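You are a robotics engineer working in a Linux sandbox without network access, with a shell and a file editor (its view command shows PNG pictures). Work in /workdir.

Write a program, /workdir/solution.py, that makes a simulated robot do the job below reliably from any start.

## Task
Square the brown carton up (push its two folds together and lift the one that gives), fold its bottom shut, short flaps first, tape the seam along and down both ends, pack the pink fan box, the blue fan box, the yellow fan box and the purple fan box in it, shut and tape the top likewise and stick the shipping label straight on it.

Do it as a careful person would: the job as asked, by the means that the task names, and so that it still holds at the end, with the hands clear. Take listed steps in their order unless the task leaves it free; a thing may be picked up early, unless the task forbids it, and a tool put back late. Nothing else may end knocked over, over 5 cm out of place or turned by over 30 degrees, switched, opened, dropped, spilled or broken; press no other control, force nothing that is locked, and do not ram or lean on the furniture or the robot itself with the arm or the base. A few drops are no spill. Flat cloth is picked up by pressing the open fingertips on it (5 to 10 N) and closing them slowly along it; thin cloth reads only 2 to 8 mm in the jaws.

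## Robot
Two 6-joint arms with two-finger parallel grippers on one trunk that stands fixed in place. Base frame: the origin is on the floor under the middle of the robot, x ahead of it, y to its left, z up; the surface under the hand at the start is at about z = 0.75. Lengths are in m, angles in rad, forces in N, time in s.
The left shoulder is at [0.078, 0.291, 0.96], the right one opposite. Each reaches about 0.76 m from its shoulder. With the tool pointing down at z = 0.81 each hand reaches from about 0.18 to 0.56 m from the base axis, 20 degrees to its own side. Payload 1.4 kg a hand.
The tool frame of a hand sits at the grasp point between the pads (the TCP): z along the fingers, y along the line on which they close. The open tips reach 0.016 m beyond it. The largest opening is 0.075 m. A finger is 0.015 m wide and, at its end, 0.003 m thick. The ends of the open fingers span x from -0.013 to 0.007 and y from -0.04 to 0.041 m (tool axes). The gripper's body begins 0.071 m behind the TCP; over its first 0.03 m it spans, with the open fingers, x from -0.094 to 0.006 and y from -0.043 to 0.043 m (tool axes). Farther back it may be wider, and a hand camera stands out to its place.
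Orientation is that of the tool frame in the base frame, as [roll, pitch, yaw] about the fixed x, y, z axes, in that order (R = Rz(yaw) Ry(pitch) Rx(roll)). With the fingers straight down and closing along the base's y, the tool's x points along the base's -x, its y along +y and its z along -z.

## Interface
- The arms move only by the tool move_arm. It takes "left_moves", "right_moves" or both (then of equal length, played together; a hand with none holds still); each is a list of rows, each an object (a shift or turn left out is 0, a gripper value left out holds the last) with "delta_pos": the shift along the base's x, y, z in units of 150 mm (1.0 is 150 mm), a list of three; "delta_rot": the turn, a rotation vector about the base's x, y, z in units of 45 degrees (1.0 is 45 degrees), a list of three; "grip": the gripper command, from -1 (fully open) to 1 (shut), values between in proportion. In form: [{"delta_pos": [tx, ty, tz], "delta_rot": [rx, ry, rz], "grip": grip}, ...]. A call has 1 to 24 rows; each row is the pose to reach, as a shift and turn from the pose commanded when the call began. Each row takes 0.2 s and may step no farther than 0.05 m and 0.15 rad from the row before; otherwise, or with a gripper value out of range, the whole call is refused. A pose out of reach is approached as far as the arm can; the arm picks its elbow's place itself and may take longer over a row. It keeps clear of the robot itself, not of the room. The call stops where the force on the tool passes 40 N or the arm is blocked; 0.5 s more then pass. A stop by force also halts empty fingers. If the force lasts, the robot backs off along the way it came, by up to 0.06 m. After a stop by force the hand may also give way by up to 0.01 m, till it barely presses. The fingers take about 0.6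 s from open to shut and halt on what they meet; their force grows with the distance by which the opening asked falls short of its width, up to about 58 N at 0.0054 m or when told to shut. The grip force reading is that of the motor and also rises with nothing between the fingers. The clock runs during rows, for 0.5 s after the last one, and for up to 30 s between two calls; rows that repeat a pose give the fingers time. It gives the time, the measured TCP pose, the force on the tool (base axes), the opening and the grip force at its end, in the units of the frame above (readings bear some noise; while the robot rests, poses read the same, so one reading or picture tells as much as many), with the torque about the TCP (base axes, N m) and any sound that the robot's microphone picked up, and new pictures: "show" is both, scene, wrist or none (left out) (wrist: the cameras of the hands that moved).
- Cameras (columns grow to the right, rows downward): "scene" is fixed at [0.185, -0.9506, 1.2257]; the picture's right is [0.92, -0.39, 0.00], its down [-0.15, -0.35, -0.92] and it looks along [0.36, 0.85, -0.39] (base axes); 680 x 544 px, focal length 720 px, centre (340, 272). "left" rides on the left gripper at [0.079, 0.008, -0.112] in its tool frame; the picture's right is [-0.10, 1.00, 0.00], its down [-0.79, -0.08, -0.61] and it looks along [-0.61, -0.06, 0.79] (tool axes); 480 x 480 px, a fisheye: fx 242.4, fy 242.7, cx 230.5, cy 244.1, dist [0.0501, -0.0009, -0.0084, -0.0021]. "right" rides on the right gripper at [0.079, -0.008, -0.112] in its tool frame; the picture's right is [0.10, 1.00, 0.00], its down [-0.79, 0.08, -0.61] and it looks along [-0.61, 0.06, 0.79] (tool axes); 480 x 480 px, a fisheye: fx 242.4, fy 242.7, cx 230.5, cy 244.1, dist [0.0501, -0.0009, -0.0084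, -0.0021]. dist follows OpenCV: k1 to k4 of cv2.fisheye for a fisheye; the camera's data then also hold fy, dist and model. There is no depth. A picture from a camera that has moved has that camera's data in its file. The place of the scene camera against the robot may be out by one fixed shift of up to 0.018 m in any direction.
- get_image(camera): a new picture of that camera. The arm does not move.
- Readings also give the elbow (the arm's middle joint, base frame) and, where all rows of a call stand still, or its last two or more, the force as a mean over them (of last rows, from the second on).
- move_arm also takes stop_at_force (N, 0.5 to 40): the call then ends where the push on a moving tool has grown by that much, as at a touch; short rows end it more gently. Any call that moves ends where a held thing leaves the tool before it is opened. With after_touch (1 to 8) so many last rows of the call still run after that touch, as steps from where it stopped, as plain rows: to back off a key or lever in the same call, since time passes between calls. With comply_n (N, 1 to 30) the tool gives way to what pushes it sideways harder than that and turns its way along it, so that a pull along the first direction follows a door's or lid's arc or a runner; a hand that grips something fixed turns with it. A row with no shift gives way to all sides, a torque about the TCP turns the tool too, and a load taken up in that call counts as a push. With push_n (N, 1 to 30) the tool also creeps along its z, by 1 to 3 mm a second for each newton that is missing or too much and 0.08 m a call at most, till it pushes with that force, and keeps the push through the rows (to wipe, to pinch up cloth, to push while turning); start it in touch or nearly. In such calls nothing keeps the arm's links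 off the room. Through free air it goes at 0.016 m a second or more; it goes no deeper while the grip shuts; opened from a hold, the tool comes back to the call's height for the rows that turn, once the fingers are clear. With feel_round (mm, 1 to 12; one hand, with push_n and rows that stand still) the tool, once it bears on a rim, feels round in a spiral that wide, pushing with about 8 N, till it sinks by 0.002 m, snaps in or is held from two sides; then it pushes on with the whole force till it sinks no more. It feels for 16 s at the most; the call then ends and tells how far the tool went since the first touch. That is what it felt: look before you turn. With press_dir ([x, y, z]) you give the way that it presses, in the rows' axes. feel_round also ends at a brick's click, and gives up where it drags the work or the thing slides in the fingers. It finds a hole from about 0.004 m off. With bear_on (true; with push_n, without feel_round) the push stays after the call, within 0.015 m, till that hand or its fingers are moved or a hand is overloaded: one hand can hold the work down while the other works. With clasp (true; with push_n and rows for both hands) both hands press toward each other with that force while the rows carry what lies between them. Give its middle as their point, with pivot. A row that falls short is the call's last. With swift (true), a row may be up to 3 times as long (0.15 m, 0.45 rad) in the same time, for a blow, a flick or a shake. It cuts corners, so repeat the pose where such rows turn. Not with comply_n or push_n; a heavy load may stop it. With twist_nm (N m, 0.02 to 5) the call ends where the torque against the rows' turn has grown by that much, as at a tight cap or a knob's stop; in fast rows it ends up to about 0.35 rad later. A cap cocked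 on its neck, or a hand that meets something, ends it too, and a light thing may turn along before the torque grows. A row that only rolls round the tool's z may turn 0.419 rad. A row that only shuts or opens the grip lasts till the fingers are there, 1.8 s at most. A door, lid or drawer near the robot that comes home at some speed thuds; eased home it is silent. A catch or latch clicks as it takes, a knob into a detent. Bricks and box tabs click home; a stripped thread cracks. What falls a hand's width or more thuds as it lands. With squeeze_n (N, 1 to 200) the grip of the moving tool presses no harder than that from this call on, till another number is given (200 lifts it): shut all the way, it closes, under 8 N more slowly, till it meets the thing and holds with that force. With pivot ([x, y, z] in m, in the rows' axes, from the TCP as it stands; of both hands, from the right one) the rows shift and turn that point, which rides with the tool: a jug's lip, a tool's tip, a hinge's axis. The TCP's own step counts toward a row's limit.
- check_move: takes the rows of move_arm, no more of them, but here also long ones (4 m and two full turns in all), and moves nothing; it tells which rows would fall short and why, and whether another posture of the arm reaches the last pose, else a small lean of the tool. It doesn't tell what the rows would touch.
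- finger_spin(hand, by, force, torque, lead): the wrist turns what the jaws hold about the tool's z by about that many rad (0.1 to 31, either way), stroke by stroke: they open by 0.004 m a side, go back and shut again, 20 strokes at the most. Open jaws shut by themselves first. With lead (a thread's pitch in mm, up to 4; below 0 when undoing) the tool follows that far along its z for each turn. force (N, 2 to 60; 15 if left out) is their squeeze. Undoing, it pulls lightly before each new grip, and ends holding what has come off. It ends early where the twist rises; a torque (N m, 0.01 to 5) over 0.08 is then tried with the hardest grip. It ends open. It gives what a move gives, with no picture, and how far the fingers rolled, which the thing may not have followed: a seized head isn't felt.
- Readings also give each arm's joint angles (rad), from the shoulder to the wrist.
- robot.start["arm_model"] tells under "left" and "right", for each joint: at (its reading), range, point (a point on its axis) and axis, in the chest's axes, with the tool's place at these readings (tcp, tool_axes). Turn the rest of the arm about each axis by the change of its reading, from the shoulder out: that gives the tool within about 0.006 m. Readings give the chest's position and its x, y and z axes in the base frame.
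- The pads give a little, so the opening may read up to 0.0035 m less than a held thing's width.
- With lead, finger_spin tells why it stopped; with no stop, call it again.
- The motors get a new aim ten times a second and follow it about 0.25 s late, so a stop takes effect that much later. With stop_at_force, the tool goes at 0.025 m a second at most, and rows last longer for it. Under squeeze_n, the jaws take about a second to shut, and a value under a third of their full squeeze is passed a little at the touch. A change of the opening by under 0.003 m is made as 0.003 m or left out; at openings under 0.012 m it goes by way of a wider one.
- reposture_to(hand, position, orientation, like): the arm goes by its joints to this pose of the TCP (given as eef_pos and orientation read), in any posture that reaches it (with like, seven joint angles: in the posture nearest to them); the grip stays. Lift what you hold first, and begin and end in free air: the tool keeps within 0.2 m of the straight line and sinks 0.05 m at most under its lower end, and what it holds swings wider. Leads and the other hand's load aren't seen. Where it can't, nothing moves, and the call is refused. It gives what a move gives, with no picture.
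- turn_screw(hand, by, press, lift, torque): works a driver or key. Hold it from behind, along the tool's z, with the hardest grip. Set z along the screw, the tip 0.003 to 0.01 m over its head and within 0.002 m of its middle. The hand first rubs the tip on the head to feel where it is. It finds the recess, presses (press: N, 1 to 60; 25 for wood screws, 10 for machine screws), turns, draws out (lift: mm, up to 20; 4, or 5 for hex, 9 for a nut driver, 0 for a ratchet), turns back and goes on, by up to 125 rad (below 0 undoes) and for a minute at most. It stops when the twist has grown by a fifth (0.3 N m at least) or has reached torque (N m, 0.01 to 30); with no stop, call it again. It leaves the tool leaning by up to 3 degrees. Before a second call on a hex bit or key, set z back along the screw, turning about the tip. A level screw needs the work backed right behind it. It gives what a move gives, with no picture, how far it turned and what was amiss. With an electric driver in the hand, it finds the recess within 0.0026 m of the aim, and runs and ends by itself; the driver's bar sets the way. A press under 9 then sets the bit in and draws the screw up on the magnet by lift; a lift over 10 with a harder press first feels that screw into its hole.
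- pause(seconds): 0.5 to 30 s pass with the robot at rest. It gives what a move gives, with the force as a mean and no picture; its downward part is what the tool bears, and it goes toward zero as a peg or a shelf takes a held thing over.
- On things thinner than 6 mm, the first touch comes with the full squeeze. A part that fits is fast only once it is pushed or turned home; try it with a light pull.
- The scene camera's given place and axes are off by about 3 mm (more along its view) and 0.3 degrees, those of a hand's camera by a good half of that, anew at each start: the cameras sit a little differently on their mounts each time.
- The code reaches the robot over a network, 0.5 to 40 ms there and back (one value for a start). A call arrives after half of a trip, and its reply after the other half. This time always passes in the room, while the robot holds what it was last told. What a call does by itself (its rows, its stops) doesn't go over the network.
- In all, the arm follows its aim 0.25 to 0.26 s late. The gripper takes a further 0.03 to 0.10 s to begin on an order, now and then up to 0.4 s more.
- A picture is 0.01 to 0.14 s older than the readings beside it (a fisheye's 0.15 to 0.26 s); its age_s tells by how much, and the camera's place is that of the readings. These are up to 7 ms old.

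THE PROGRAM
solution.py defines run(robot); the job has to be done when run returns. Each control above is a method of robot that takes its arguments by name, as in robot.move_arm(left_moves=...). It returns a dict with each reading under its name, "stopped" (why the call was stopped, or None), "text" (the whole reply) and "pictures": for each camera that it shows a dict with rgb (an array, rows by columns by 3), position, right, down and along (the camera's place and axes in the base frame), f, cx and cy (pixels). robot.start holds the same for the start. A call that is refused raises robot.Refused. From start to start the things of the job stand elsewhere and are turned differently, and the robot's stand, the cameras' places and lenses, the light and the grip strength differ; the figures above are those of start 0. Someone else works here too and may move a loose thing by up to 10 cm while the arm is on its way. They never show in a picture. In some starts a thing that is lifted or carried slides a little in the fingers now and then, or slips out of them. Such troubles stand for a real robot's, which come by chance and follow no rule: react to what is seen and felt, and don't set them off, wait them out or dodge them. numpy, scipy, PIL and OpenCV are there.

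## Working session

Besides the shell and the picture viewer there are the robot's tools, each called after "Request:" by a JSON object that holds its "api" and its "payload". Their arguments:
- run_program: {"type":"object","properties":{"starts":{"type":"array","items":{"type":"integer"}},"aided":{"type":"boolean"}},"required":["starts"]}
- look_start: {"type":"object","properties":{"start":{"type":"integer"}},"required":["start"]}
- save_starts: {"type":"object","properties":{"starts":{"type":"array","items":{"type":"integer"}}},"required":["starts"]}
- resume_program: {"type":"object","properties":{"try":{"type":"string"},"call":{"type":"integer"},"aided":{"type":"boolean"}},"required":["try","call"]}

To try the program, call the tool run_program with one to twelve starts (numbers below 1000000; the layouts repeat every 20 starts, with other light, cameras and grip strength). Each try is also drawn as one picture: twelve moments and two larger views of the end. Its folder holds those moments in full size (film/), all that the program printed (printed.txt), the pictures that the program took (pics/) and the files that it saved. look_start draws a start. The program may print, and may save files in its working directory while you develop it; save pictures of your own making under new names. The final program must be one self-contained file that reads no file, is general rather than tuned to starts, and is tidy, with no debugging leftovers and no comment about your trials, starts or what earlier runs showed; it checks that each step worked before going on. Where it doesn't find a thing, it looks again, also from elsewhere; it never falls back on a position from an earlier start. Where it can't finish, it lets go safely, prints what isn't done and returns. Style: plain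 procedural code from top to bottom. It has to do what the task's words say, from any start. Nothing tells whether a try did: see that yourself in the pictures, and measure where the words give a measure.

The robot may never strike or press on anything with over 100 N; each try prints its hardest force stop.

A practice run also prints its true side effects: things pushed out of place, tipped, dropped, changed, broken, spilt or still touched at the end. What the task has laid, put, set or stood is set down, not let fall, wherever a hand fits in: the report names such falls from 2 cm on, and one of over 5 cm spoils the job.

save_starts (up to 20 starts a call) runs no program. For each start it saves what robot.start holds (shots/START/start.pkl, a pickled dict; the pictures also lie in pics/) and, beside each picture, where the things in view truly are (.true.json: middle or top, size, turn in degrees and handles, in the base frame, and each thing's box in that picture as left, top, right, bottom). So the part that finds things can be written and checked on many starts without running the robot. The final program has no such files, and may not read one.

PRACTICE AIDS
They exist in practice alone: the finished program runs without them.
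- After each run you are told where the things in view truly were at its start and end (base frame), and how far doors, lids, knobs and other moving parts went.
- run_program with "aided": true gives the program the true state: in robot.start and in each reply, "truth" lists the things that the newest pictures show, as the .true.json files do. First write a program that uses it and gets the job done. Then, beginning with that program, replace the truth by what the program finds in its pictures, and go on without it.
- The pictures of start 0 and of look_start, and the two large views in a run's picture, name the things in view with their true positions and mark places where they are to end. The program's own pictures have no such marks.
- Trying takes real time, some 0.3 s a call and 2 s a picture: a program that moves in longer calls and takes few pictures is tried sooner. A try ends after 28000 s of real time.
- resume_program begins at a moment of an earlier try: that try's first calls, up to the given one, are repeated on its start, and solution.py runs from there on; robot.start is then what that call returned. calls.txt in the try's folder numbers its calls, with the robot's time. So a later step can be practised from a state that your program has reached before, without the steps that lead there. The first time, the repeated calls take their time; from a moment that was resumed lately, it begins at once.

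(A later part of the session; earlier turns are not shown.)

```bash
cd /workdir && cat parts/dev.py parts/p0_head.py parts/p1_arm.py
```

```text
import pickle, os, traceback, time, copy
np.set_printoptions(precision=3, suppress=True, linewidth=200)
DEV = Record(calls=0, log=[], T={}, gauge=np.zeros(3), step='', kept=0)
def I(v, k=1): return ','.join('%.0f' % (x * k) for x in np.ravel(v))
def say(*a):
    with open('dev.txt', 'a') as f: print('#%d' % DEV.calls, *a, file=f)
def variant(): return int(os.getcwd().split('start')[-1].split('_')[0]) // 20
class Spy:
    def __init__(s, r): s.r = r; s.start = r.start; s.Refused = r.Refused
    def __getattr__(s, n):
        def f(**k):
            r = getattr(s.r, n)(**k); DEV.calls += 1
            for t in r.get('truth', []) or []: DEV.T[t['name'].replace('brown carton ', '')] = dict(t, call=DEV.calls)
            DEV.log.append({a: b for a, b in r.items() if a != 'pictures'} | {'call': DEV.calls, 'step': DEV.step})
            if r.get('stopped'): say('STOP', r['stopped'][:150])
            if r.get('heard'): say('heard', r['heard'])
            for l in r.get('text', '').split('\n'):
                if 'out of reach' in l or 'leant' in l: say('!!', l[:12], l[-90:])
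            return r
        return f
def keep(tag, views, extra=None):
    V = [Record(**{k: cv2.imencode('.png', x)[1] if k == 'rgb' else x for k, x in vars(v).items() if k not in ('colour', 'share', 'trust', 'hidden')}) for v in views]
    pickle.dump(dict(views=V, arms=arms, things=things, T=DEV.T, gauge=DEV.gauge, extra=extra, call=DEV.calls), open('k%04d_%s.pkl' % (DEV.calls, tag), 'wb'))
def true_carton(T=None):
    T = T or DEV.T
    if not all(n in T for n in ('left wall', 'right wall', 'back wall')): return None
    l, r = np.array(T['left wall']['centre']), np.array(T['right wall']['centre']); y = unit(l - r)
    ax = -np.array(T['left wall']['axis']); x = unit(ax - y * (ax @ y))
    return (l + r) / 2 + DEV.gauge, np.column_stack([x, y, np.cross(x, y)])
def note(*tag):
    c = true_carton(); T = DEV.T
    say(*tag, *(('C', I(c[0], 1000), 'y%.0f/%.0f up%.0f' % (heading(c[1][:, 1]) - 90, np.degrees(np.arcsin(c[1][2, 1])), np.degrees(np.arccos(np.clip(c[1][2, 0], -1, 1)))), '' if T['left wall']['call'] == T['right wall']['call'] == DEV.calls else 'old') if c else ()),
        ' '.join('%s%.0f' % (''.join(w[0] for w in n.split()[:2]), t['now']) for n, t in sorted(T.items()) if 'now' in t and abs(t['now']) > 3.5 and ('flap' in n or n == 'left wall')),
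        'F', I(link.reply['left_force']), I(link.reply['right_force']))
def run(robot):
    connect(Spy(robot)); names = [getattr(s, '__name__', None) or s[0].replace(' ', '_') for s in STEPS]
    if RESUME:
        a, t, d, extra = pickle.load(open(f'/workdir/runs/{RESUME}/c_{FIRST}.pkl', 'rb')); arms.update(a); things.update(t); vars(DEV).update(d); DEV.log = []; vars(link).update(extra)
        for h in HANDS:
            if behind(h) > .007: say('REPLAY OFF', h, I(behind(h), 1000)); arms[h].goal[2].any() or resync(h)
    try:
        for k in range(FIRST, min(LAST + 1, len(STEPS)) + 1):
            pickle.dump((arms, things, {**vars(DEV), 'log': []}, {a: b for a, b in vars(link).items() if a not in ('robot', 'reply')}), open(f'c_{k}.pkl', 'wb'))
            if k > min(LAST, len(STEPS) - 1): break
            DEV.step = names[k]; say('==', k, names[k], 't=%.0f' % link.reply['t'])
            STEPS[k]() if callable(STEPS[k]) else STEPS[k][1](*STEPS[k][2:])
        say('END t=%.0f' % link.reply['t'])
    except Exception as e:
        say('FAIL', type(e).__name__, e, ' '.join('%s:%d' % (f.name, f.lineno) for f in traceback.extract_tb(e.__traceback__)[1:]))
    pickle.dump(DEV.log, open('log.pkl', 'wb'))
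def lag(*tag): note(*tag, *['d' + I(things['carton'].R.T @ (pose(h)[0] - arms[h].goal[0]), 1000) for h in HANDS])
def true_gun():
    t = DEV.T.get('red tape gun')
    if not t or t['call'] != DEV.calls or not arms['right'].load: return ''
    at, R = load_pose('right')
    return 'h' + I(R.T @ (np.array(t['handles'][0]) + DEV.gauge - at) - HANDLE_AT, 1000)
"""Erects a flat carton, tapes its bottom, packs four fan boxes, tapes its top and labels it.

Lengths are in m and forces in N. Joint angles are in rad, all other angles in degrees.
A pose is (position, axes); the pose of a hand is that of the point between its fingertips.
"""
from itertools import product
from types import SimpleNamespace as Record

import cv2
import numpy as np
from scipy import sparse
from scipy.spatial.transform import Rotation

HANDS = ('left', 'right')
SIDE = {'left': 1, 'right': -1}
OTHER = {'left': 'right', 'right': 'left'}
TABLE = .75
UP = np.array([0, 0, 1.])
NONE = np.zeros(3)
DOWN = np.diag([-1., 1, -1])

BOX = np.array([.125, .05, .04])
FEEDER = np.array([.118, .12, .075])
FLAT_TOP = .013

link = Record(robot=None, reply=None)
arms = {}
things = {}


class Stuck(Exception):
    """A step cannot be finished."""


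def attempts(what, count=6):
    """Counts the tries at a step, and gives up after the last one."""
    yield from range(count)
    raise Stuck('failed to ' + what)


# ---------------------------------------------------------------- geometry

def vec(*values):
    return np.array(values, float)


def unit(v):
    return np.asarray(v, float) / np.linalg.norm(v, axis=-1, keepdims=True)


def turned(rotation_vector):
    return cv2.Rodrigues(np.asarray(rotation_vector, float))[0]


def turn_of(R):
    return Rotation.from_matrix(R).as_rotvec()


def sin(angle):
    return np.sin(np.radians(angle))


def cos(angle):
    return np.cos(np.radians(angle))


def Rx(angle):
    c, s = cos(angle), sin(angle)
    return np.array([[1, 0, 0], [0, c, -s], [0, s, c]])


def Ry(angle):
    c, s = cos(angle), sin(angle)
    return np.array([[c, 0, s], [0, 1, 0], [-s, 0, c]])


def Rz(angle):
    c, s = cos(angle), sin(angle)
    return np.array([[c, -s, 0], [s, c, 0], [0, 0, 1]])


def heading(v):
    return np.degrees(np.arctan2(v[1], v[0]))


def wrapped(angle, period=360):
    return (angle + period / 2) % period - period / 2


def shifted(pose, shift):
    return (pose[0] + shift, *pose[1:])


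def block(centre, R, size):
    return np.asarray(centre, float), R, np.asarray(size, float) / 2


# ---------------------------------------------------------------- the arms: kinematics and shape

SHOULDER = {'left': vec(.06, .3, .96), 'right': vec(.06, -.3, .96)}
UPPER, FORE, FORE_BEND, WRIST = .264, .2523, .2402, .0739
TIP = vec(-.001, 0, .016)
HAND = vec(.0442, 0, .1665) + TIP
LOW = vec(-2.5, -1.536, .035, -1.536, -1.536, -2.059)
HIGH = vec(2.5, 2.059, 3.054, 1.536, 1.536, 2.059)
STIFFNESS = vec(80, 80, 80, 10, 10, 10)
SWEEP = vec(.4, .4, .35, .25, .2, .12)
LENS = {hand: vec(.079, .008 * SIDE[hand], -.112) - TIP for hand in HANDS}
WIDEST = .075
APART = .035

FINGER = np.array([(x, thick / 2, z, thick / 2 + .001)
                   for z, back, thick in ((-.003, -.009, .004), (-.016, -.014, .008), (-.031, -.024, .011),
                                          (-.046, -.036, .015), (-.061, -.052, .019), (-.078, -.082, .022))
                   for x in np.linspace(back, .008 - thick / 2, 2 + int(-back / .025))])
BODY = np.array([(x, y, -.098, .012) for x in (-.069, -.043, -.017) for y in (-.032, .032)]
                + [(-.043, 0, z, .031) for z in (-.121, -.151, -.1825)]
                + [(x, 0, -.134, .01) for x in (0, .025, .05)] + [(.089, 0, -.138, .022)])
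FINGERTIPS = np.r_[np.tile(FINGER[:, 2] > -.02, 2), np.zeros(len(BODY) + 17, bool)]
FIXED = [block([0, 0, .835], np.eye(3), [.33, .86, .07]), block([-.04, 0, 1.2], np.eye(3), [.08, .08, .8])]
TABLE_TOP = block([.6, 0, TABLE - .05], np.eye(3), [1, 3, .1])


def joints_for(hand, p, R):
    """Joint angles for one pose or a stack of poses, and the room (rad) left to the nearest limit."""
    w = p - R @ HAND - SHOULDER[hand]
    yaw = np.arctan2(w[..., 1], w[..., 0])
    c, s = np.cos(yaw)[..., None], np.sin(yaw)[..., None]
    out, side = c * R[..., 0, :] + s * R[..., 1, :], c * R[..., 1, :] - s * R[..., 0, :]
    dip = np.arctan2(-R[..., 2, 2], out[..., 2])
    off_axis = np.hypot(w[..., 0], w[..., 1])
    r = off_axis - .02 - WRIST * np.cos(dip)
    z = w[..., 2] + WRIST * np.sin(dip)
    d = np.hypot(r, z)
    lift = np.pi / 2 - np.arctan2(z, r) - np.arccos(np.clip((UPPER ** 2 + d * d - FORE ** 2) / (2 * UPPER * d), -1, 1))
    elbow = np.pi + FORE_BEND - np.arccos(np.clip((UPPER ** 2 + FORE ** 2 - d * d) / (2 * UPPER * FORE), -1, 1))
    q = np.stack([yaw, lift, elbow, dip + np.pi / 2 - lift - elbow, np.arcsin(np.clip(side[..., 2], -1, 1)),
                  np.arctan2(side[..., 0], side[..., 1])], -1)
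    return q, np.minimum(np.minimum(q - LOW, HIGH - q).min(-1), np.minimum(UPPER + FORE - d, off_axis - .09) * 10)


def hand_at(hand, q):
    """The pose for joint angles, and the Jacobian (rows: shift, turn)."""
    yaw, lift, elbow, pitch, swing, roll = q
    out, side = vec(np.cos(yaw), np.sin(yaw), 0), vec(-np.sin(yaw), np.cos(yaw), 0)
    angles = vec(lift, lift + elbow - FORE_BEND, lift + elbow + pitch, lift + elbow + pitch + np.pi / 2)[:, None]
    upper, fore, ahead, under = np.sin(angles) * out + np.cos(angles) * UP
    joints = SHOULDER[hand] + np.cumsum([NONE, .02 * out, UPPER * upper, FORE * fore, WRIST * ahead, NONE], axis=0)
    z = np.cos(swing) * ahead + np.sin(swing) * side
    across = np.cos(swing) * side - np.sin(swing) * ahead
    R = np.array([np.cos(roll) * under + np.sin(roll) * across, np.cos(roll) * across - np.sin(roll) * under, z]).T
    p = joints[-1] + R @ HAND
    axes = np.array([UP, side, side, side, -under, z])
    return p, R, np.vstack([np.cross(axes, p - joints).T, axes.T])


def own_weight(q):
    """The torque that the arm's weight puts on each joint."""
    lift, elbow, pitch, swing = q[1:5]
    ahead = lift + elbow + pitch
    wrist = (.855 + .574 * np.cos(swing)) * np.sin(ahead)
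    fore = wrist + 4.54 * np.sin(lift + elbow - FORE_BEND)
    return vec(0, fore + 7.46 * np.sin(lift), fore, wrist, .574 * np.sin(swing) * np.cos(ahead), 0)


def error_terms(torque):
    """What the joint readings miss grows with these terms: an offset, flex and backlash."""
    return np.array([np.ones(6), torque, np.tanh(torque / .2)])


def arm_shape(hand, q, opening, load=None):
    """Balls (x, y, z, radius) of the load, fingers, hand, forearm and upper arm for each row of joint angles."""
    yaw, lift, elbow, pitch, swing, roll = np.atleast_2d(q).T[:, :, None]
    out = np.cos(yaw) * [1, 0, 0] + np.sin(yaw) * [0, 1, 0]
    side = np.cos(yaw) * [0, 1, 0] - np.sin(yaw) * [1, 0, 0]

    def way(angle):
        return np.sin(angle) * out + np.cos(angle) * UP

    root = SHOULDER[hand] + .02 * out
    fore_end = root + UPPER * way(lift) + FORE * way(lift + elbow - FORE_BEND)
    ahead, under = way(lift + elbow + pitch), way(lift + elbow + pitch + np.pi / 2)
    z = np.cos(swing) * ahead + np.sin(swing) * side
    across = np.cos(swing) * side - np.sin(swing) * ahead
    axes = np.stack([np.cos(roll) * under + np.sin(roll) * across, np.cos(roll) * across - np.sin(roll) * under, z], 1)
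    own = np.vstack([np.zeros((0, 4)) if load is None else load.balls]
                    + [(FINGER + [0, opening / 2, 0, 0]) * [1, s, 1, 1] for s in (-1, 1)] + [BODY])
    wrist = fore_end + WRIST * ahead
    at = np.concatenate([wrist[:, None] + (own[:, :3] + HAND) @ axes,
                         np.stack([wrist - .05 * under, wrist - .04 * ahead - .02 * under, fore_end], 1),
                         fore_end[:, None] - np.linspace(.045, .245, 6)[:, None] * way(lift + elbow)[:, None],
                         root[:, None] + np.linspace(UPPER, 0, 7)[:, None] * way(lift)[:, None],
                         (root - .02 * out - .05 * UP)[:, None]], 1)
    radius = np.r_[own[:, 3], .033, .03, .037, [.033] * 6, [.038] * 7, .045]
    return np.concatenate([at, np.broadcast_to(radius[:, None], at.shape[:2] + (1,))], 2)


def gap_to_blocks(balls, blocks):
    gap = np.ones(balls.shape[:-2])
    for centre, R, half in blocks:
        d = np.abs((balls[..., :3] - centre) @ R) - half
        outside = np.sqrt((np.maximum(d, 0) ** 2).sum(-1)) + np.minimum(d.max(-1), 0)
        gap = np.minimum(gap, (outside - balls[..., 3]).min(-1))
    return gap


def gap_between(a, b):
    square = ((a[..., :3] ** 2).sum(-1)[..., :, None] + (b[..., :3] ** 2).sum(-1)[..., None, :]
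              - 2 * a[..., :3] @ np.swapaxes(b[..., :3], -1, -2))
    return (np.sqrt(np.maximum(square, 0)) - a[..., :, None, 3] - b[..., None, :, 3]).min((-1, -2))


def gap_to_robot(balls):
    """The gap between an arm and its own links or the trunk."""
    return np.min([gap_to_blocks(balls[:, :-2], FIXED), gap_between(balls[:, :-17], balls[:, -8:]),
                   gap_between(balls[:, :-24], balls[:, -14:-8]) + .01,
                   gap_between(balls[:, -18:-17], balls[:, -14:-8]) + .015], axis=0)


# ---------------------------------------------------------------- the arms: readings and moves

def reading(hand):
    R = Rotation.from_euler('xyz', link.reply[hand + '_orientation']).as_matrix()
    return np.array(link.reply[hand + '_eef_pos']), R


def strained(hand):
    """The joint angles as read, and the torques that the world puts on the joints."""
    tcp, R = reading(hand)
    q = joints_for(hand, tcp + R @ TIP, R)[0]
    force = felt(hand)
    moment = link.reply[hand + '_moment'] - np.cross(R @ TIP, force)
    return q, hand_at(hand, q)[2].T @ np.r_[force, moment] * (np.linalg.norm(force) > 2)


def read_joints(hand):
    """The joint angles as read, and the terms of their error."""
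    q, torque = strained(hand)
    return q, error_terms(own_weight(q) + torque)


def corrected(hand, q, terms):
    """The true pose for joint readings, and the Jacobian."""
    arm = arms[hand]
    p, R, J = hand_at(hand, q + (arm.errors * terms).sum(0))
    tilt = turned(arm.base[3:])
    return SHOULDER[hand] + arm.base[:3] + tilt @ (p - SHOULDER[hand]), tilt @ R, J


def pose(hand):
    return corrected(hand, *read_joints(hand))[:2]


def felt(hand):
    return np.array(link.reply[hand + '_force'], float)


def jaws(hand):
    return link.reply[hand + '_gripper_width']


def holds(hand, load):
    return .7 * load.width <= jaws(hand) < load.width + .006


def shape_now(hand):
    return arm_shape(hand, joints_for(hand, *pose(hand))[0], jaws(hand), arms[hand].load)


def resync(hand):
    """Works out what a hand is commanded to do from where it is and what it feels."""
    arm = arms[hand]
    q, torque = strained(hand)
    p, R, _ = hand_at(hand, q - torque / STIFFNESS)
    force = -felt(hand) * torque.any() - (arm.load.weight if arm.load else 0) * UP
    arm.sent, arm.goal, arm.trim = (p - R @ TIP, R), (*pose(hand), force), NONE


def connect(robot):
    link.robot, link.reply = robot, robot.start
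    things.clear()
    for hand in HANDS:
        arms[hand] = Record(errors=USUAL_ERRORS.copy(), base=USUAL_BASE, mount=np.zeros(6), load=None)
        resync(hand)


def aim(hand, p, R, force):
    """The TCP pose to command so that the soft arm stands at a pose, bears its load and exerts a force."""
    arm = arms[hand]
    back = turned(-arm.base[3:])
    q, room = joints_for(hand, SHOULDER[hand] + back @ (p + arm.trim - SHOULDER[hand] - arm.base[:3]), back @ R)
    if room < -.05:
        raise Stuck('the %s hand cannot reach %s' % (hand, p.round(3)))
    wrench = np.r_[force, NONE]
    if arm.load:
        lift = arm.load.weight * UP
        wrench = np.r_[force + lift, np.cross(R @ arm.load.point, force) + np.cross(R @ arm.load.centre, lift)]
    torque = hand_at(hand, q)[2].T @ wrench
    q = q + torque / STIFFNESS - (arm.errors * error_terms(own_weight(q) - torque)).sum(0)
    p, R, _ = hand_at(hand, np.clip(q, LOW + .01, HIGH - .01))
    return p - R @ TIP, R


def commanded_shape(hand, p, R, force=NONE):
    """The arm as it would stand if nothing held it back; the robot keeps these shapes of its arms apart."""
    tcp, R = aim(hand, p, R, force)
    return arm_shape(hand, joints_for(hand, tcp + R @ TIP, R)[0], .02)[0]


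def send(goals, grip=None, show=None, **options):
    """Plays rows of (position, axes, force) for each hand. Tells whether they all ran."""
    count = len(next(iter(goals.values())))
    for first in range(0, count, 24):
        call, last = dict(options), {}
        for hand, rows in goals.items():
            p0, R0 = arms[hand].sent
            aims = [aim(hand, *row) for row in rows[first:first + 24]]
            jaw = {'grip': float(np.clip(1 - 2 * grip[hand] / WIDEST, -1, 1))} if hand in (grip or {}) else {}
            call[hand + '_moves'] = [dict(jaw, delta_pos=((p - p0) / .15).tolist(),
                                          delta_rot=(turn_of(R @ R0.T) / (np.pi / 4)).tolist()) for p, R in aims]
            last[hand] = aims[-1], rows[first:first + 24][-1]
        if show and first + 24 >= count:
            call['show'] = show
        link.reply = link.robot.move_arm(**call)
        for hand in goals:
            arms[hand].sent, arms[hand].goal = last[hand]
        short = [line for line in link.reply['text'].split('\n') if 'out of reach' in line]
        halted = [hand for hand in HANDS if link.reply['stopped'] or any(line.startswith(hand) for line in short)]
        for hand in HANDS:
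            if arms[hand].load and not holds(hand, arms[hand].load):
                arms[hand].load = None
                halted.append(hand)
        for hand in halted:
            resync(hand)
        if halted:
            return False
    return True


def blend(a, b, share):
    return a[0] + (b[0] - a[0]) * share, turned(turn_of(b[1] @ a[1].T) * share) @ a[1], a[2] + (b[2] - a[2]) * share


def stride(a, b, step):
    """The length of the row from one pose to the next, as a share of what is allowed."""
    return max(np.linalg.norm(b[0] - a[0]) / step, np.linalg.norm(turn_of(b[1] @ a[1].T)) / min(.145, .03 + step * 3))


def move(step=.03, hold=0, grip=None, show=None, squeeze=None, **ways):
    """Moves the named hands together along straight lines through poses, each with an optional force to exert."""
    ways = {hand: way if isinstance(way, list) else [way] for hand, way in ways.items()}
    ways = {hand: [arms[hand].goal] + [(*goal, NONE)[:3] for goal in way] for hand, way in ways.items()}
    rows, sent = {hand: [] for hand in ways}, {hand: arms[hand].sent for hand in ways}
    for leg in range(len(next(iter(ways.values()))) - 1):
        count = 1
        while True:
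            part = {hand: [blend(*way[leg:leg + 2], (i + 1) / count) for i in range(count)] for hand, way in ways.items()}
            aims = {hand: [aim(hand, *row) for row in [ways[hand][leg]] + part[hand]] for hand in ways}
            longest = max(stride(a, b, step) for line in aims.values() for a, b in zip(line, line[1:]))
            if longest <= 1 and all(stride(sent[hand], aims[hand][1], .049) <= 1 for hand in ways) or count > 200:
                break
            count = max(count + 1, int(np.ceil(count * longest)))
        for hand in ways:
            rows[hand] += part[hand]
            sent[hand] = aims[hand][-1]
    rows = {hand: line + line[-1:] * hold for hand, line in rows.items()}
    return send(rows, grip, show, **({'squeeze_n': squeeze} if squeeze else {}))


def set_jaws(squeeze=None, **openings):
    return move(grip=openings, squeeze=squeeze, **{hand: arms[hand].goal for hand in openings})


def wait(seconds):
    link.reply = link.robot.pause(seconds=seconds)


def settle(*hands):
    """Makes up for what hands in free air have come to rest off their goals."""
    for _ in range(3):
        off = {hand: arms[hand].goal[0] - pose(hand)[0] for hand in hands}
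        off = {hand: miss for hand, miss in off.items() if .0015 < np.linalg.norm(miss) < .02}
        if not off:
            return
        for hand in off:
            arms[hand].trim = np.clip(arms[hand].trim + off[hand] * .8, -.01, .01)
        move(**{hand: arms[hand].goal for hand in off})


def behind(hand):
    return np.linalg.norm(arms[hand].goal[0] - pose(hand)[0])


def route(hand, goal, blocks, opening):
    """A clear way to a pose as rows of joint angles, found by growing two random trees toward each other."""
    ends = np.array([joints_for(hand, *end[:2])[0] for end in (arms[hand].goal, goal)])
    neighbour = shape_now(OTHER[hand])

    def gaps(q):
        balls = arm_shape(hand, q, opening, arms[hand].load)
        wrist_out = np.sin(q[:, 1:4].cumsum(1) - [0, FORE_BEND, 0]) @ [UPPER, FORE, WRIST]
        return np.min([gap_to_blocks(balls, blocks + [TABLE_TOP]), gap_between(balls, neighbour) - .015,
                       gap_to_robot(balls) + .008, wrist_out - .07], axis=0)

    def line(a, b):
        return np.linspace(a, b, int(np.linalg.norm((b - a) * SWEEP) / .015) + 2)

    def clear(a, b):
        q = line(a, b)
        away = np.linalg.norm((q[:, None] - ends) * SWEEP, axis=2)
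        return (gaps(q) > np.minimum(room, (at_ends + .15 * away).min(1) - .004)).all()

    at_ends, room = gaps(ends), .02
    if clear(*ends):
        return line(*ends)
    chance = np.random.default_rng(0)
    trees, found = [[[ends[0]]], [[ends[1]]]], []
    for n in range(2000):
        room = room if found else np.interp(n, [300, 1500], [.02, .004])
        mine, theirs = trees[n % 2], trees[1 - n % 2]
        way = mine[int(len(mine) * chance.random() ** 2)]
        q = way[-1] + (ends[1 - n % 2] - way[-1]) * chance.random() / 2
        q = q + chance.normal(0, chance.choice([.02, .05, .09]), 6) / SWEEP
        q = np.clip(q, LOW + [0, 0, .5, .08, .15, .08], HIGH - [0, 0, .1, .08, .15, .08])
        if clear(way[-1], q):
            mine.append(way + [q])
            for rest in sorted(theirs, key=lambda other: np.linalg.norm((other[-1] - q) * SWEEP))[:3]:
                if clear(q, rest[-1]):
                    found.append((mine[-1] + rest[::-1])[::1 - 2 * (n % 2)])
        if len(found) > 12:
            break
    if not found:
        raise Stuck('there is no clear way for the %s hand' % hand)
    best = min(found, key=lambda way: np.linalg.norm(np.diff(way, axis=0) * SWEEP, axis=1).sum())
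    return np.vstack([best[:1]] + [line(a, b)[1:] for a, b in zip(best, best[1:])])


def travel(hand, goal, opening=None, step=.04, blocks=None):
    """Takes a hand through free air to a pose, around all that is known to stand about. It halts if its load slips."""
    load = arms[hand].load
    for _ in attempts('move the %s arm' % hand, 3):
        q = route(hand, goal, obstacles() if blocks is None else blocks, max(jaws(hand), opening or 0))
        fine = [(*hand_at(hand, a + (b - a) * s)[:2], NONE) for a, b in zip(q, q[1:]) for s in (0, .33, .67)]
        fine.append((*goal[:2], NONE))
        if arms[hand].goal[2].any():
            move(**{hand: arms[hand].goal[:2]})
        rows = fine[:1]
        for now, then in zip(fine[1:], fine[2:]):
            if stride(rows[-1], then, step) > .95:
                rows.append(now)
        if send({hand: rows + fine[-1:]}, None if opening is None else {hand: opening}):
            if load or behind(hand) < .02:
                return
            resync(hand)
        if arms[hand].load is not load:
            return


def option(hand, poses, blocks, opening=0., load=None, **details):
    """One way of using a hand: its poses, its balls in them, and the room (m) that they leave it."""
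    q, room = joints_for(hand, np.array([p[0] for p in poses]), np.array([p[1] for p in poses]))
    choice = Record(hand=hand, poses=poses, opening=opening, room=(room.min() - .04) / 8, balls=None, bonus=0)
    vars(choice).update(details)
    if choice.room > 0:
        choice.balls = balls = arm_shape(hand, q, opening, load)
        choice.room = min(choice.room, gap_to_blocks(balls, blocks).min(), gap_to_blocks(balls[:, -30:], [TABLE_TOP]).min())
    if choice.room > 0:
        wrist = gap_to_blocks(balls[:, -17:-16], blocks + [TABLE_TOP]).min() - .015
        choice.room = min(choice.room, wrist, gap_to_robot(balls).min())
    return choice


def merit(choice):
    return min(choice.room, .03) + choice.bonus


def ranked(choices):
    return sorted((choice for choice in choices if choice.room > 0), key=merit, reverse=True)


def pairings(lefts, rights, most=40):
    """Ways of using both hands at once that keep the arms apart."""
    pairs = []
    for left, right in product(ranked(lefts)[:most], ranked(rights)[:most]):
        both = min(len(left.poses), len(right.poses))
        apart = gap_between(left.balls[:both, -30:], right.balls[:both, -30:]).min() - APART
        pairs.append(Record(left=left, right=right, room=min(left.room, right.room, apart),
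                            bonus=left.bonus + right.bonus + (min(left.room, .03) + min(right.room, .03)) / 10))
    return pairs


def best_of(choices, what):
    for choice in ranked(choices):
        return choice
    raise Stuck('there is no room to ' + what)
```

```bash
cd /workdir && cat parts/p4_things.py
```

```text
# ---------------------------------------------------------------- the things on the table

REST = {'left': (50, -25, 125, 45, 0, 0), 'right': (-35, -25, 125, 45, 0, 0)}
TOUR = {'left': [(35, 35, 95, 80, -40, -30), (15, 35, 90, 55, -60, -80), (45, 50, 55, 15, -70, 35),
                 (-60, 60, 60, -40, 35, -60), (-45, 45, 55, 70, 35, 90), (-60, -35, 110, 60, 10, 55),
                 (-35, -20, 100, 75, 20, -90), (0, -30, 150, 45, -60, -105), (45, 0, 160, -40, -75, 95)],
        'right': [(60, -20, 110, 75, -25, 105), (35, -20, 110, 75, -20, -90), (60, 5, 125, 30, -50, -105),
                  (55, 30, 95, 75, -45, -40), (60, 50, 50, 35, -65, 95), (-15, 40, 70, 75, 50, -105),
                  (-40, -5, 105, 65, 20, 0), (-40, 10, 130, 55, 60, 75), (-45, 10, 150, -75, 20, -40)]}
BOXES = ('pink', 'blue', 'yellow', 'purple')
FLAT = vec(.272, .416, .011)
LABEL = vec(.114, .076, 0)
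ROLL_AT, HANDLE_AT, HANDLE = vec(-.105, .059, 0), vec(-.235, .034, 0), vec(.13, .022, .034)
GUN_HEIGHT = TABLE + .029
GUN_COLOURS = ('red', 'orange')
AROUND_BOX, AROUND_HANDLE = .072, .05


def obstacles(*but):
    return [b for name, thing in things.items() if name not in but for b in thing.blocks]


def rest(*hands):
    for hand in hands:
        travel(hand, hand_at(hand, np.radians(REST[hand]))[:2])


def box_at(x, y, angle, z=TABLE + BOX[2] / 2):
    return Record(at=vec(x, y, z), place=vec(x, y, angle), R=Rz(angle), blocks=[block([x, y, z], Rz(angle), BOX)])


def gun_at(at, R):
    """The gun's origin is the middle of its roller; its x runs from the handle to there, its y toward the roll."""
    parts = ((ROLL_AT, [.1, .1, .058]), ([-.03, .01, 0], [.085, .05, .058]), (HANDLE_AT, HANDLE))
    return Record(at=at, R=R, place=vec(*(at + R @ HANDLE_AT)[:2], heading(R[:, 0])),
                  blocks=[block(at + R @ centre, R, size) for centre, size in parts])


def gun_lying(x, y, angle):
    """The gun on its side, with the middle of its handle at x, y."""
    return gun_at(vec(x, y, GUN_HEIGHT) - Rz(angle) @ HANDLE_AT, Rz(angle))


def gun_bodies(gun):
    tail = block(gun.at + gun.R @ [-.055, -.004, 0], gun.R @ Rz(-10), [.11, .003, .048])
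    return [solid(gun.blocks[2]), solid(tail), drum(gun.at + gun.R @ ROLL_AT, gun.R, .053, .05)]


def label_at(x, y, angle):
    """The label on its feeder; its x points away from the end that hangs over."""
    at, R = vec(x, y, TABLE + FEEDER[2]), Rz(angle)
    return Record(at=at, R=R, place=vec(x, y, angle),
                  blocks=[block(at + R @ [.027, 0, -FEEDER[2] / 2], R, FEEDER), block(at, R, LABEL)])


def flat_at(x, y, angle):
    angle = wrapped(angle, 180)
    return Record(at=vec(x, y, TABLE), place=vec(x, y, angle), R=Rz(angle),
                  blocks=[block([x, y, TABLE + .0065], Rz(angle), FLAT)])


def leaflet_block(foot, middle, angle=0, width=.44):
    R = Rz(angle) @ Ry(30)
    return block(vec(foot, middle, TABLE) + R @ [.1, 0, .153], R, [.2, width, .306])


def find_box(colour, views, known):
    images = [cv2.morphologyEx(evidence(view, [colour]), cv2.MORPH_CLOSE, np.ones((5, 5))) for view in views]
    start = spot_from_above(views, images, BOX[:2], TABLE + .03, known)
    x, match = fit(lambda x: [solid(box_at(*x).blocks[0])], [start] + known, [.006, .006, 6], views, images)
    return box_at(*x), match


def find_flat(views, known):
    images = [evidence(view, ['brown']) for view in views]
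    start = spot_from_above(views, images, FLAT[:2], TABLE + FLAT_TOP, known)
    x, match = fit(lambda x: [solid(block(flat_at(*x).at + Rz(x[2]) @ (FLAT * [u, v, 0] + .0065 * UP), Rz(x[2]), FLAT / [2, 3, 1]))
                              for u, v in product((-.25, .25), (-1 / 3, 0, 1 / 3))], [start] + known, [.004, .004, 2],
                   views, images)
    return flat_at(*x), match


def find_gun(views, known):
    images = [evidence(view, GUN_COLOURS) for view in views]
    roll = np.r_[spot_from_above(views, images, (.08, .08), GUN_HEIGHT + .02, known)[:2], 0]
    start = max((vec(*(roll + Rz(angle) @ (HANDLE_AT - ROLL_AT))[:2], angle) for angle in range(-180, 180, 8)),
                key=lambda x: covered(views, images, gun_bodies(gun_lying(*x))))
    x, match = fit(lambda x: gun_bodies(gun_lying(*x)), [start] + known, [.006, .006, 4], views, images)
    return gun_lying(*x), match


def whiteness(view):
    """1 where a pixel is much lighter than the table, -1 where it is not, and 0 on the leaflet."""
    light = np.log(cv2.GaussianBlur(view.rgb.min(-1).astype(np.float32), (0, 0), .7) + 3)
    light = cv2.morphologyEx(light, cv2.MORPH_CLOSE, np.ones((5, 5))) - arms[view.hand].light
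    score = np.clip((light - .25) * 5, -1, 1)
    score = np.where(hidden(view), np.maximum(score, 0), score)
    return np.float32(score * (1 - silhouette(view, [solid(things['leaflet'].blocks[0])])))


def find_label(views, known):
    images = [whiteness(view) for view in views]
    start = spot_from_above(views, images, LABEL[:2], TABLE + FEEDER[2], known)
    x, match = fit(lambda x: [solid(label_at(*x).blocks[1])], [start] + known, [.004, .004, 4], views, images)
    return label_at(*x), match


def find_leaflet(spots):
    """The leaning board with the instructions, from the many spots on its print."""
    spots = spots[(abs(spots - [.8, .05, .92]) < [.3, .4, .08]).all(1)]
    foot = spots[:, 0] - (spots[:, 2] - TABLE) * np.tan(np.radians(30))
    on = abs(foot - np.median(foot)) < .025
    slope, base = np.polyfit(spots[on, 1], foot[on], 1)
    middle = np.percentile(spots[on, 1], [2, 98]).mean() - .005
    return Record(blocks=[leaflet_block(base + slope * middle - .003, middle, -np.degrees(slope))])


def find_table(views):
    """The table's near and left edges: beyond them lies the green floor. The next work place is at its right end."""
    xs, ys = np.arange(.16, .56, .005), np.arange(-.5, .5, .005)
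    grid = np.stack(np.meshgrid(xs, ys, [TABLE], indexing='ij'), -1)[:, :, 0]
    votes, floor = [], np.float32(TINTS['floor'])
    for view in views:
        tint = cv2.blur(tint_of(view.rgb) - arms[view.hand].grey, (3, 3))
        share = tint @ floor / (floor @ floor)
        lit = np.log(view.rgb.min(-1) + 3.) > arms[view.hand].light - .6
        score = np.where(lit | (np.linalg.norm(tint, axis=-1) > .3), 1, 0) - 2. * (abs(share - 1.1) < .6) * (abs(tint @ [.54, -.84]) < .12)
        votes.append(sampled(view, np.float32(score * ~hidden(view)), grid))
    plan = np.sum(votes, 0) / (np.abs(votes).sum(0) + .5) - .2
    total = plan[::-1].cumsum(0)[::-1].cumsum(1)
    near, left = np.unravel_index(total.argmax(), total.shape)
    return Record(near=xs[near], left=ys[left], blocks=[block([.6, ys[left] - 1.18, TABLE], np.eye(3), [1, .4, .3])])


def survey():
    """Looks all over the table with both hands, calibrates the arms and finds the things."""
    things['unknown'] = Record(blocks=[block([.6, 0, .79], np.eye(3), [.9, 1.3, .1]), leaflet_block(.54, 0, width=1.2),
                                       block([.6, -.9, TABLE], np.eye(3), [1, .6, .3])])
    rest(*HANDS)
    views = []
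    for hand in HANDS:
        for angles in TOUR[hand]:
            travel(hand, hand_at(hand, np.radians(angles))[:2])
            views += snap(hand)
        rest(hand)
    spots = calibrate(views)
    level(spots, views)
    keep('survey', views, spots)  # dev
    take_stock(views, spots)


def take_stock(views, spots):
    learn_grey(views)
    things.clear()
    things.update(leaflet=find_leaflet(spots), table=find_table(views))
    for name in BOXES + ('carton', 'gun', 'label'):
        things[name] = find(name, views, [])[0]


def find(name, views, known):
    """Where a thing lies on the table, and whether the views show it beyond doubt."""
    if name in BOXES:
        thing, match = find_box(name, views, known)
    else:
        thing, match = {'carton': find_flat, 'gun': find_gun, 'label': find_label}[name](views, known)
    thing.match = match  # dev
    return thing, match > (.25 if name in BOXES else .5)


def find_again(name, hand):
    """Finds a thing anew: from where the hand is, or else from elsewhere."""
    views, before = snap(hand), things[name]
    for _ in attempts('find the ' + name + ' box' * (name in BOXES), 5):
        thing, sure = find(name, views, [before.place])
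        keep(name, views); say('again', name, len(views), '%.2f' % thing.match, I((thing.place - before.place) * [1000, 1000, 1]))  # dev
        if sure and (len(views) > 1 or np.linalg.norm(thing.at - before.at) < .015):
            things[name] = thing
            return thing
        views += look(hand, before.blocks[0][0] + CORNERS * [.1, .1, 0], views, 65)


# ---------------------------------------------------------------- picking up and setting down

def load_of(grasp, balls, weight, centre, width):
    """A thing as the hand bears it, from the hand's pose in the thing's own axes."""
    p, R = grasp
    return Record(grasp=grasp, balls=np.c_[(balls[:, :3] - p) @ R, balls[:, 3]], weight=weight, centre=(centre - p) @ R,
                  point=-p @ R, width=width)


def holding(load, at, R):
    """The pose of a hand whose load has this pose."""
    return at + R @ load.grasp[0], R @ load.grasp[1]


def load_pose(hand):
    (p, R), grasp = pose(hand), arms[hand].load.grasp
    return p - R @ grasp[1].T @ grasp[0], R @ grasp[1].T


def grasp_option(hand, load, spots, blocks, opening):
    """Gripping a thing, or letting it go, at each of these spots."""
    poses = [holding(load, spot.at + height * UP, spot.R) for spot in spots for height in (.07, 0)]
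    return option(hand, poses, blocks, opening, grip=load, spots=spots)


def fetch(name, choice, goal):
    """Picks a thing up and takes the hand to a goal. That fails where the thing has been moved, or slips."""
    before, hand, load = things[name], choice.hand, choice.grip
    travel(hand, choice.poses[0], opening=choice.opening)
    settle(hand)
    thing = find_again(name, hand)
    R = Rz(wrapped(thing.place[2] - before.place[2], 180 if name in BOXES else 360)) @ before.R
    above = holding(load, thing.at + .07 * UP, R)
    if stride(above, arms[hand].goal, .02) > 1:
        return False
    move(**{hand: above})
    move(.008, **{hand: holding(load, thing.at, R)})
    settle(hand)
    say('pick', name, I(pose(hand)[0] - arms[hand].goal[0], 1000), I(felt(hand)), I(choice.room, 1000))  # dev
    if behind(hand) < .007:
        set_jaws(squeeze=25 if name in BOXES else 200, **{hand: 0})
    if not holds(hand, load):
        set_jaws(**{hand: choice.opening})
        move(.02, **{hand: above})
        return False
    arms[hand].load = load
    del things[name]
    move(.012, **{hand: above})
    if arms[hand].load:
        travel(hand, goal, step=.025)
        settle(hand)
    return still_holds(name, hand)


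def still_holds(name, hand):
    """Tells whether a hand has kept its load, and if not, finds where it has fallen."""
    if arms[hand].load:
        return True
    p, R = pose(hand)
    things[name] = (box_at if name in BOXES else gun_lying)(*p[:2], heading(R[:, 0]))
    move(.02, **{hand: (vec(*p[:2], max(p[2], TABLE + .08)), R)})
    find_again(name, hand)
    return False


def set_down(name, hand, spot):
    """Lowers a thing that hangs over a spot on the table, and lets it go."""
    load = arms[hand].load
    move(.008, **{hand: holding(load, spot.at - .003 * UP, spot.R)})
    say('down', name, I(spot.place * [1000, 1000, 1]), I(pose(hand)[0] - arms[hand].goal[0], 1000), I(felt(hand)))  # dev
    if still_holds(name, hand):
        arms[hand].load = None
        move(**{hand: pose(hand)})
        set_jaws(**{hand: AROUND_BOX if name in BOXES else AROUND_HANDLE})
        things[name] = spot
        move(.02, **{hand: holding(load, spot.at + .07 * UP, spot.R)})


def gap_of(some, others):
    """The gap between two sets of blocks."""
    return min(gap_to_blocks(np.pad(np.vstack([solid(shape) for shape in a]), [(0, 0), (0, 1)]), b)
               for a, b in ((some, others), (others, some)))


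def room_for(thing, blocks):
    """The gap between a thing on the table and these blocks or the table's edges."""
    table, (x, y, _) = things['table'], thing.blocks[0][0]
    edge = min(x - table.near - .04, table.left - .025 - y)
    return min(edge, gap_of(thing.blocks, blocks)) if edge > 0 else edge


def reserved():
    """The room that the work on the carton takes and, while it lies flat, that of the hands at its folds."""
    carton, (x, y, yaw) = things['carton'], link.work
    zones = [block([x, y, TABLE], Rz(yaw + turn), [.23, .32, .2]) for turn in (0, 20)]
    if not hasattr(carton, 'plates'):
        zones.append(block(carton.at, carton.R, [.07, FLAT[1] + .12, .2]))
    return zones


def relocate(name, choice):
    if fetch(name, choice, choice.poses[2]):
        set_down(name, choice.hand, choice.spots[1])
```

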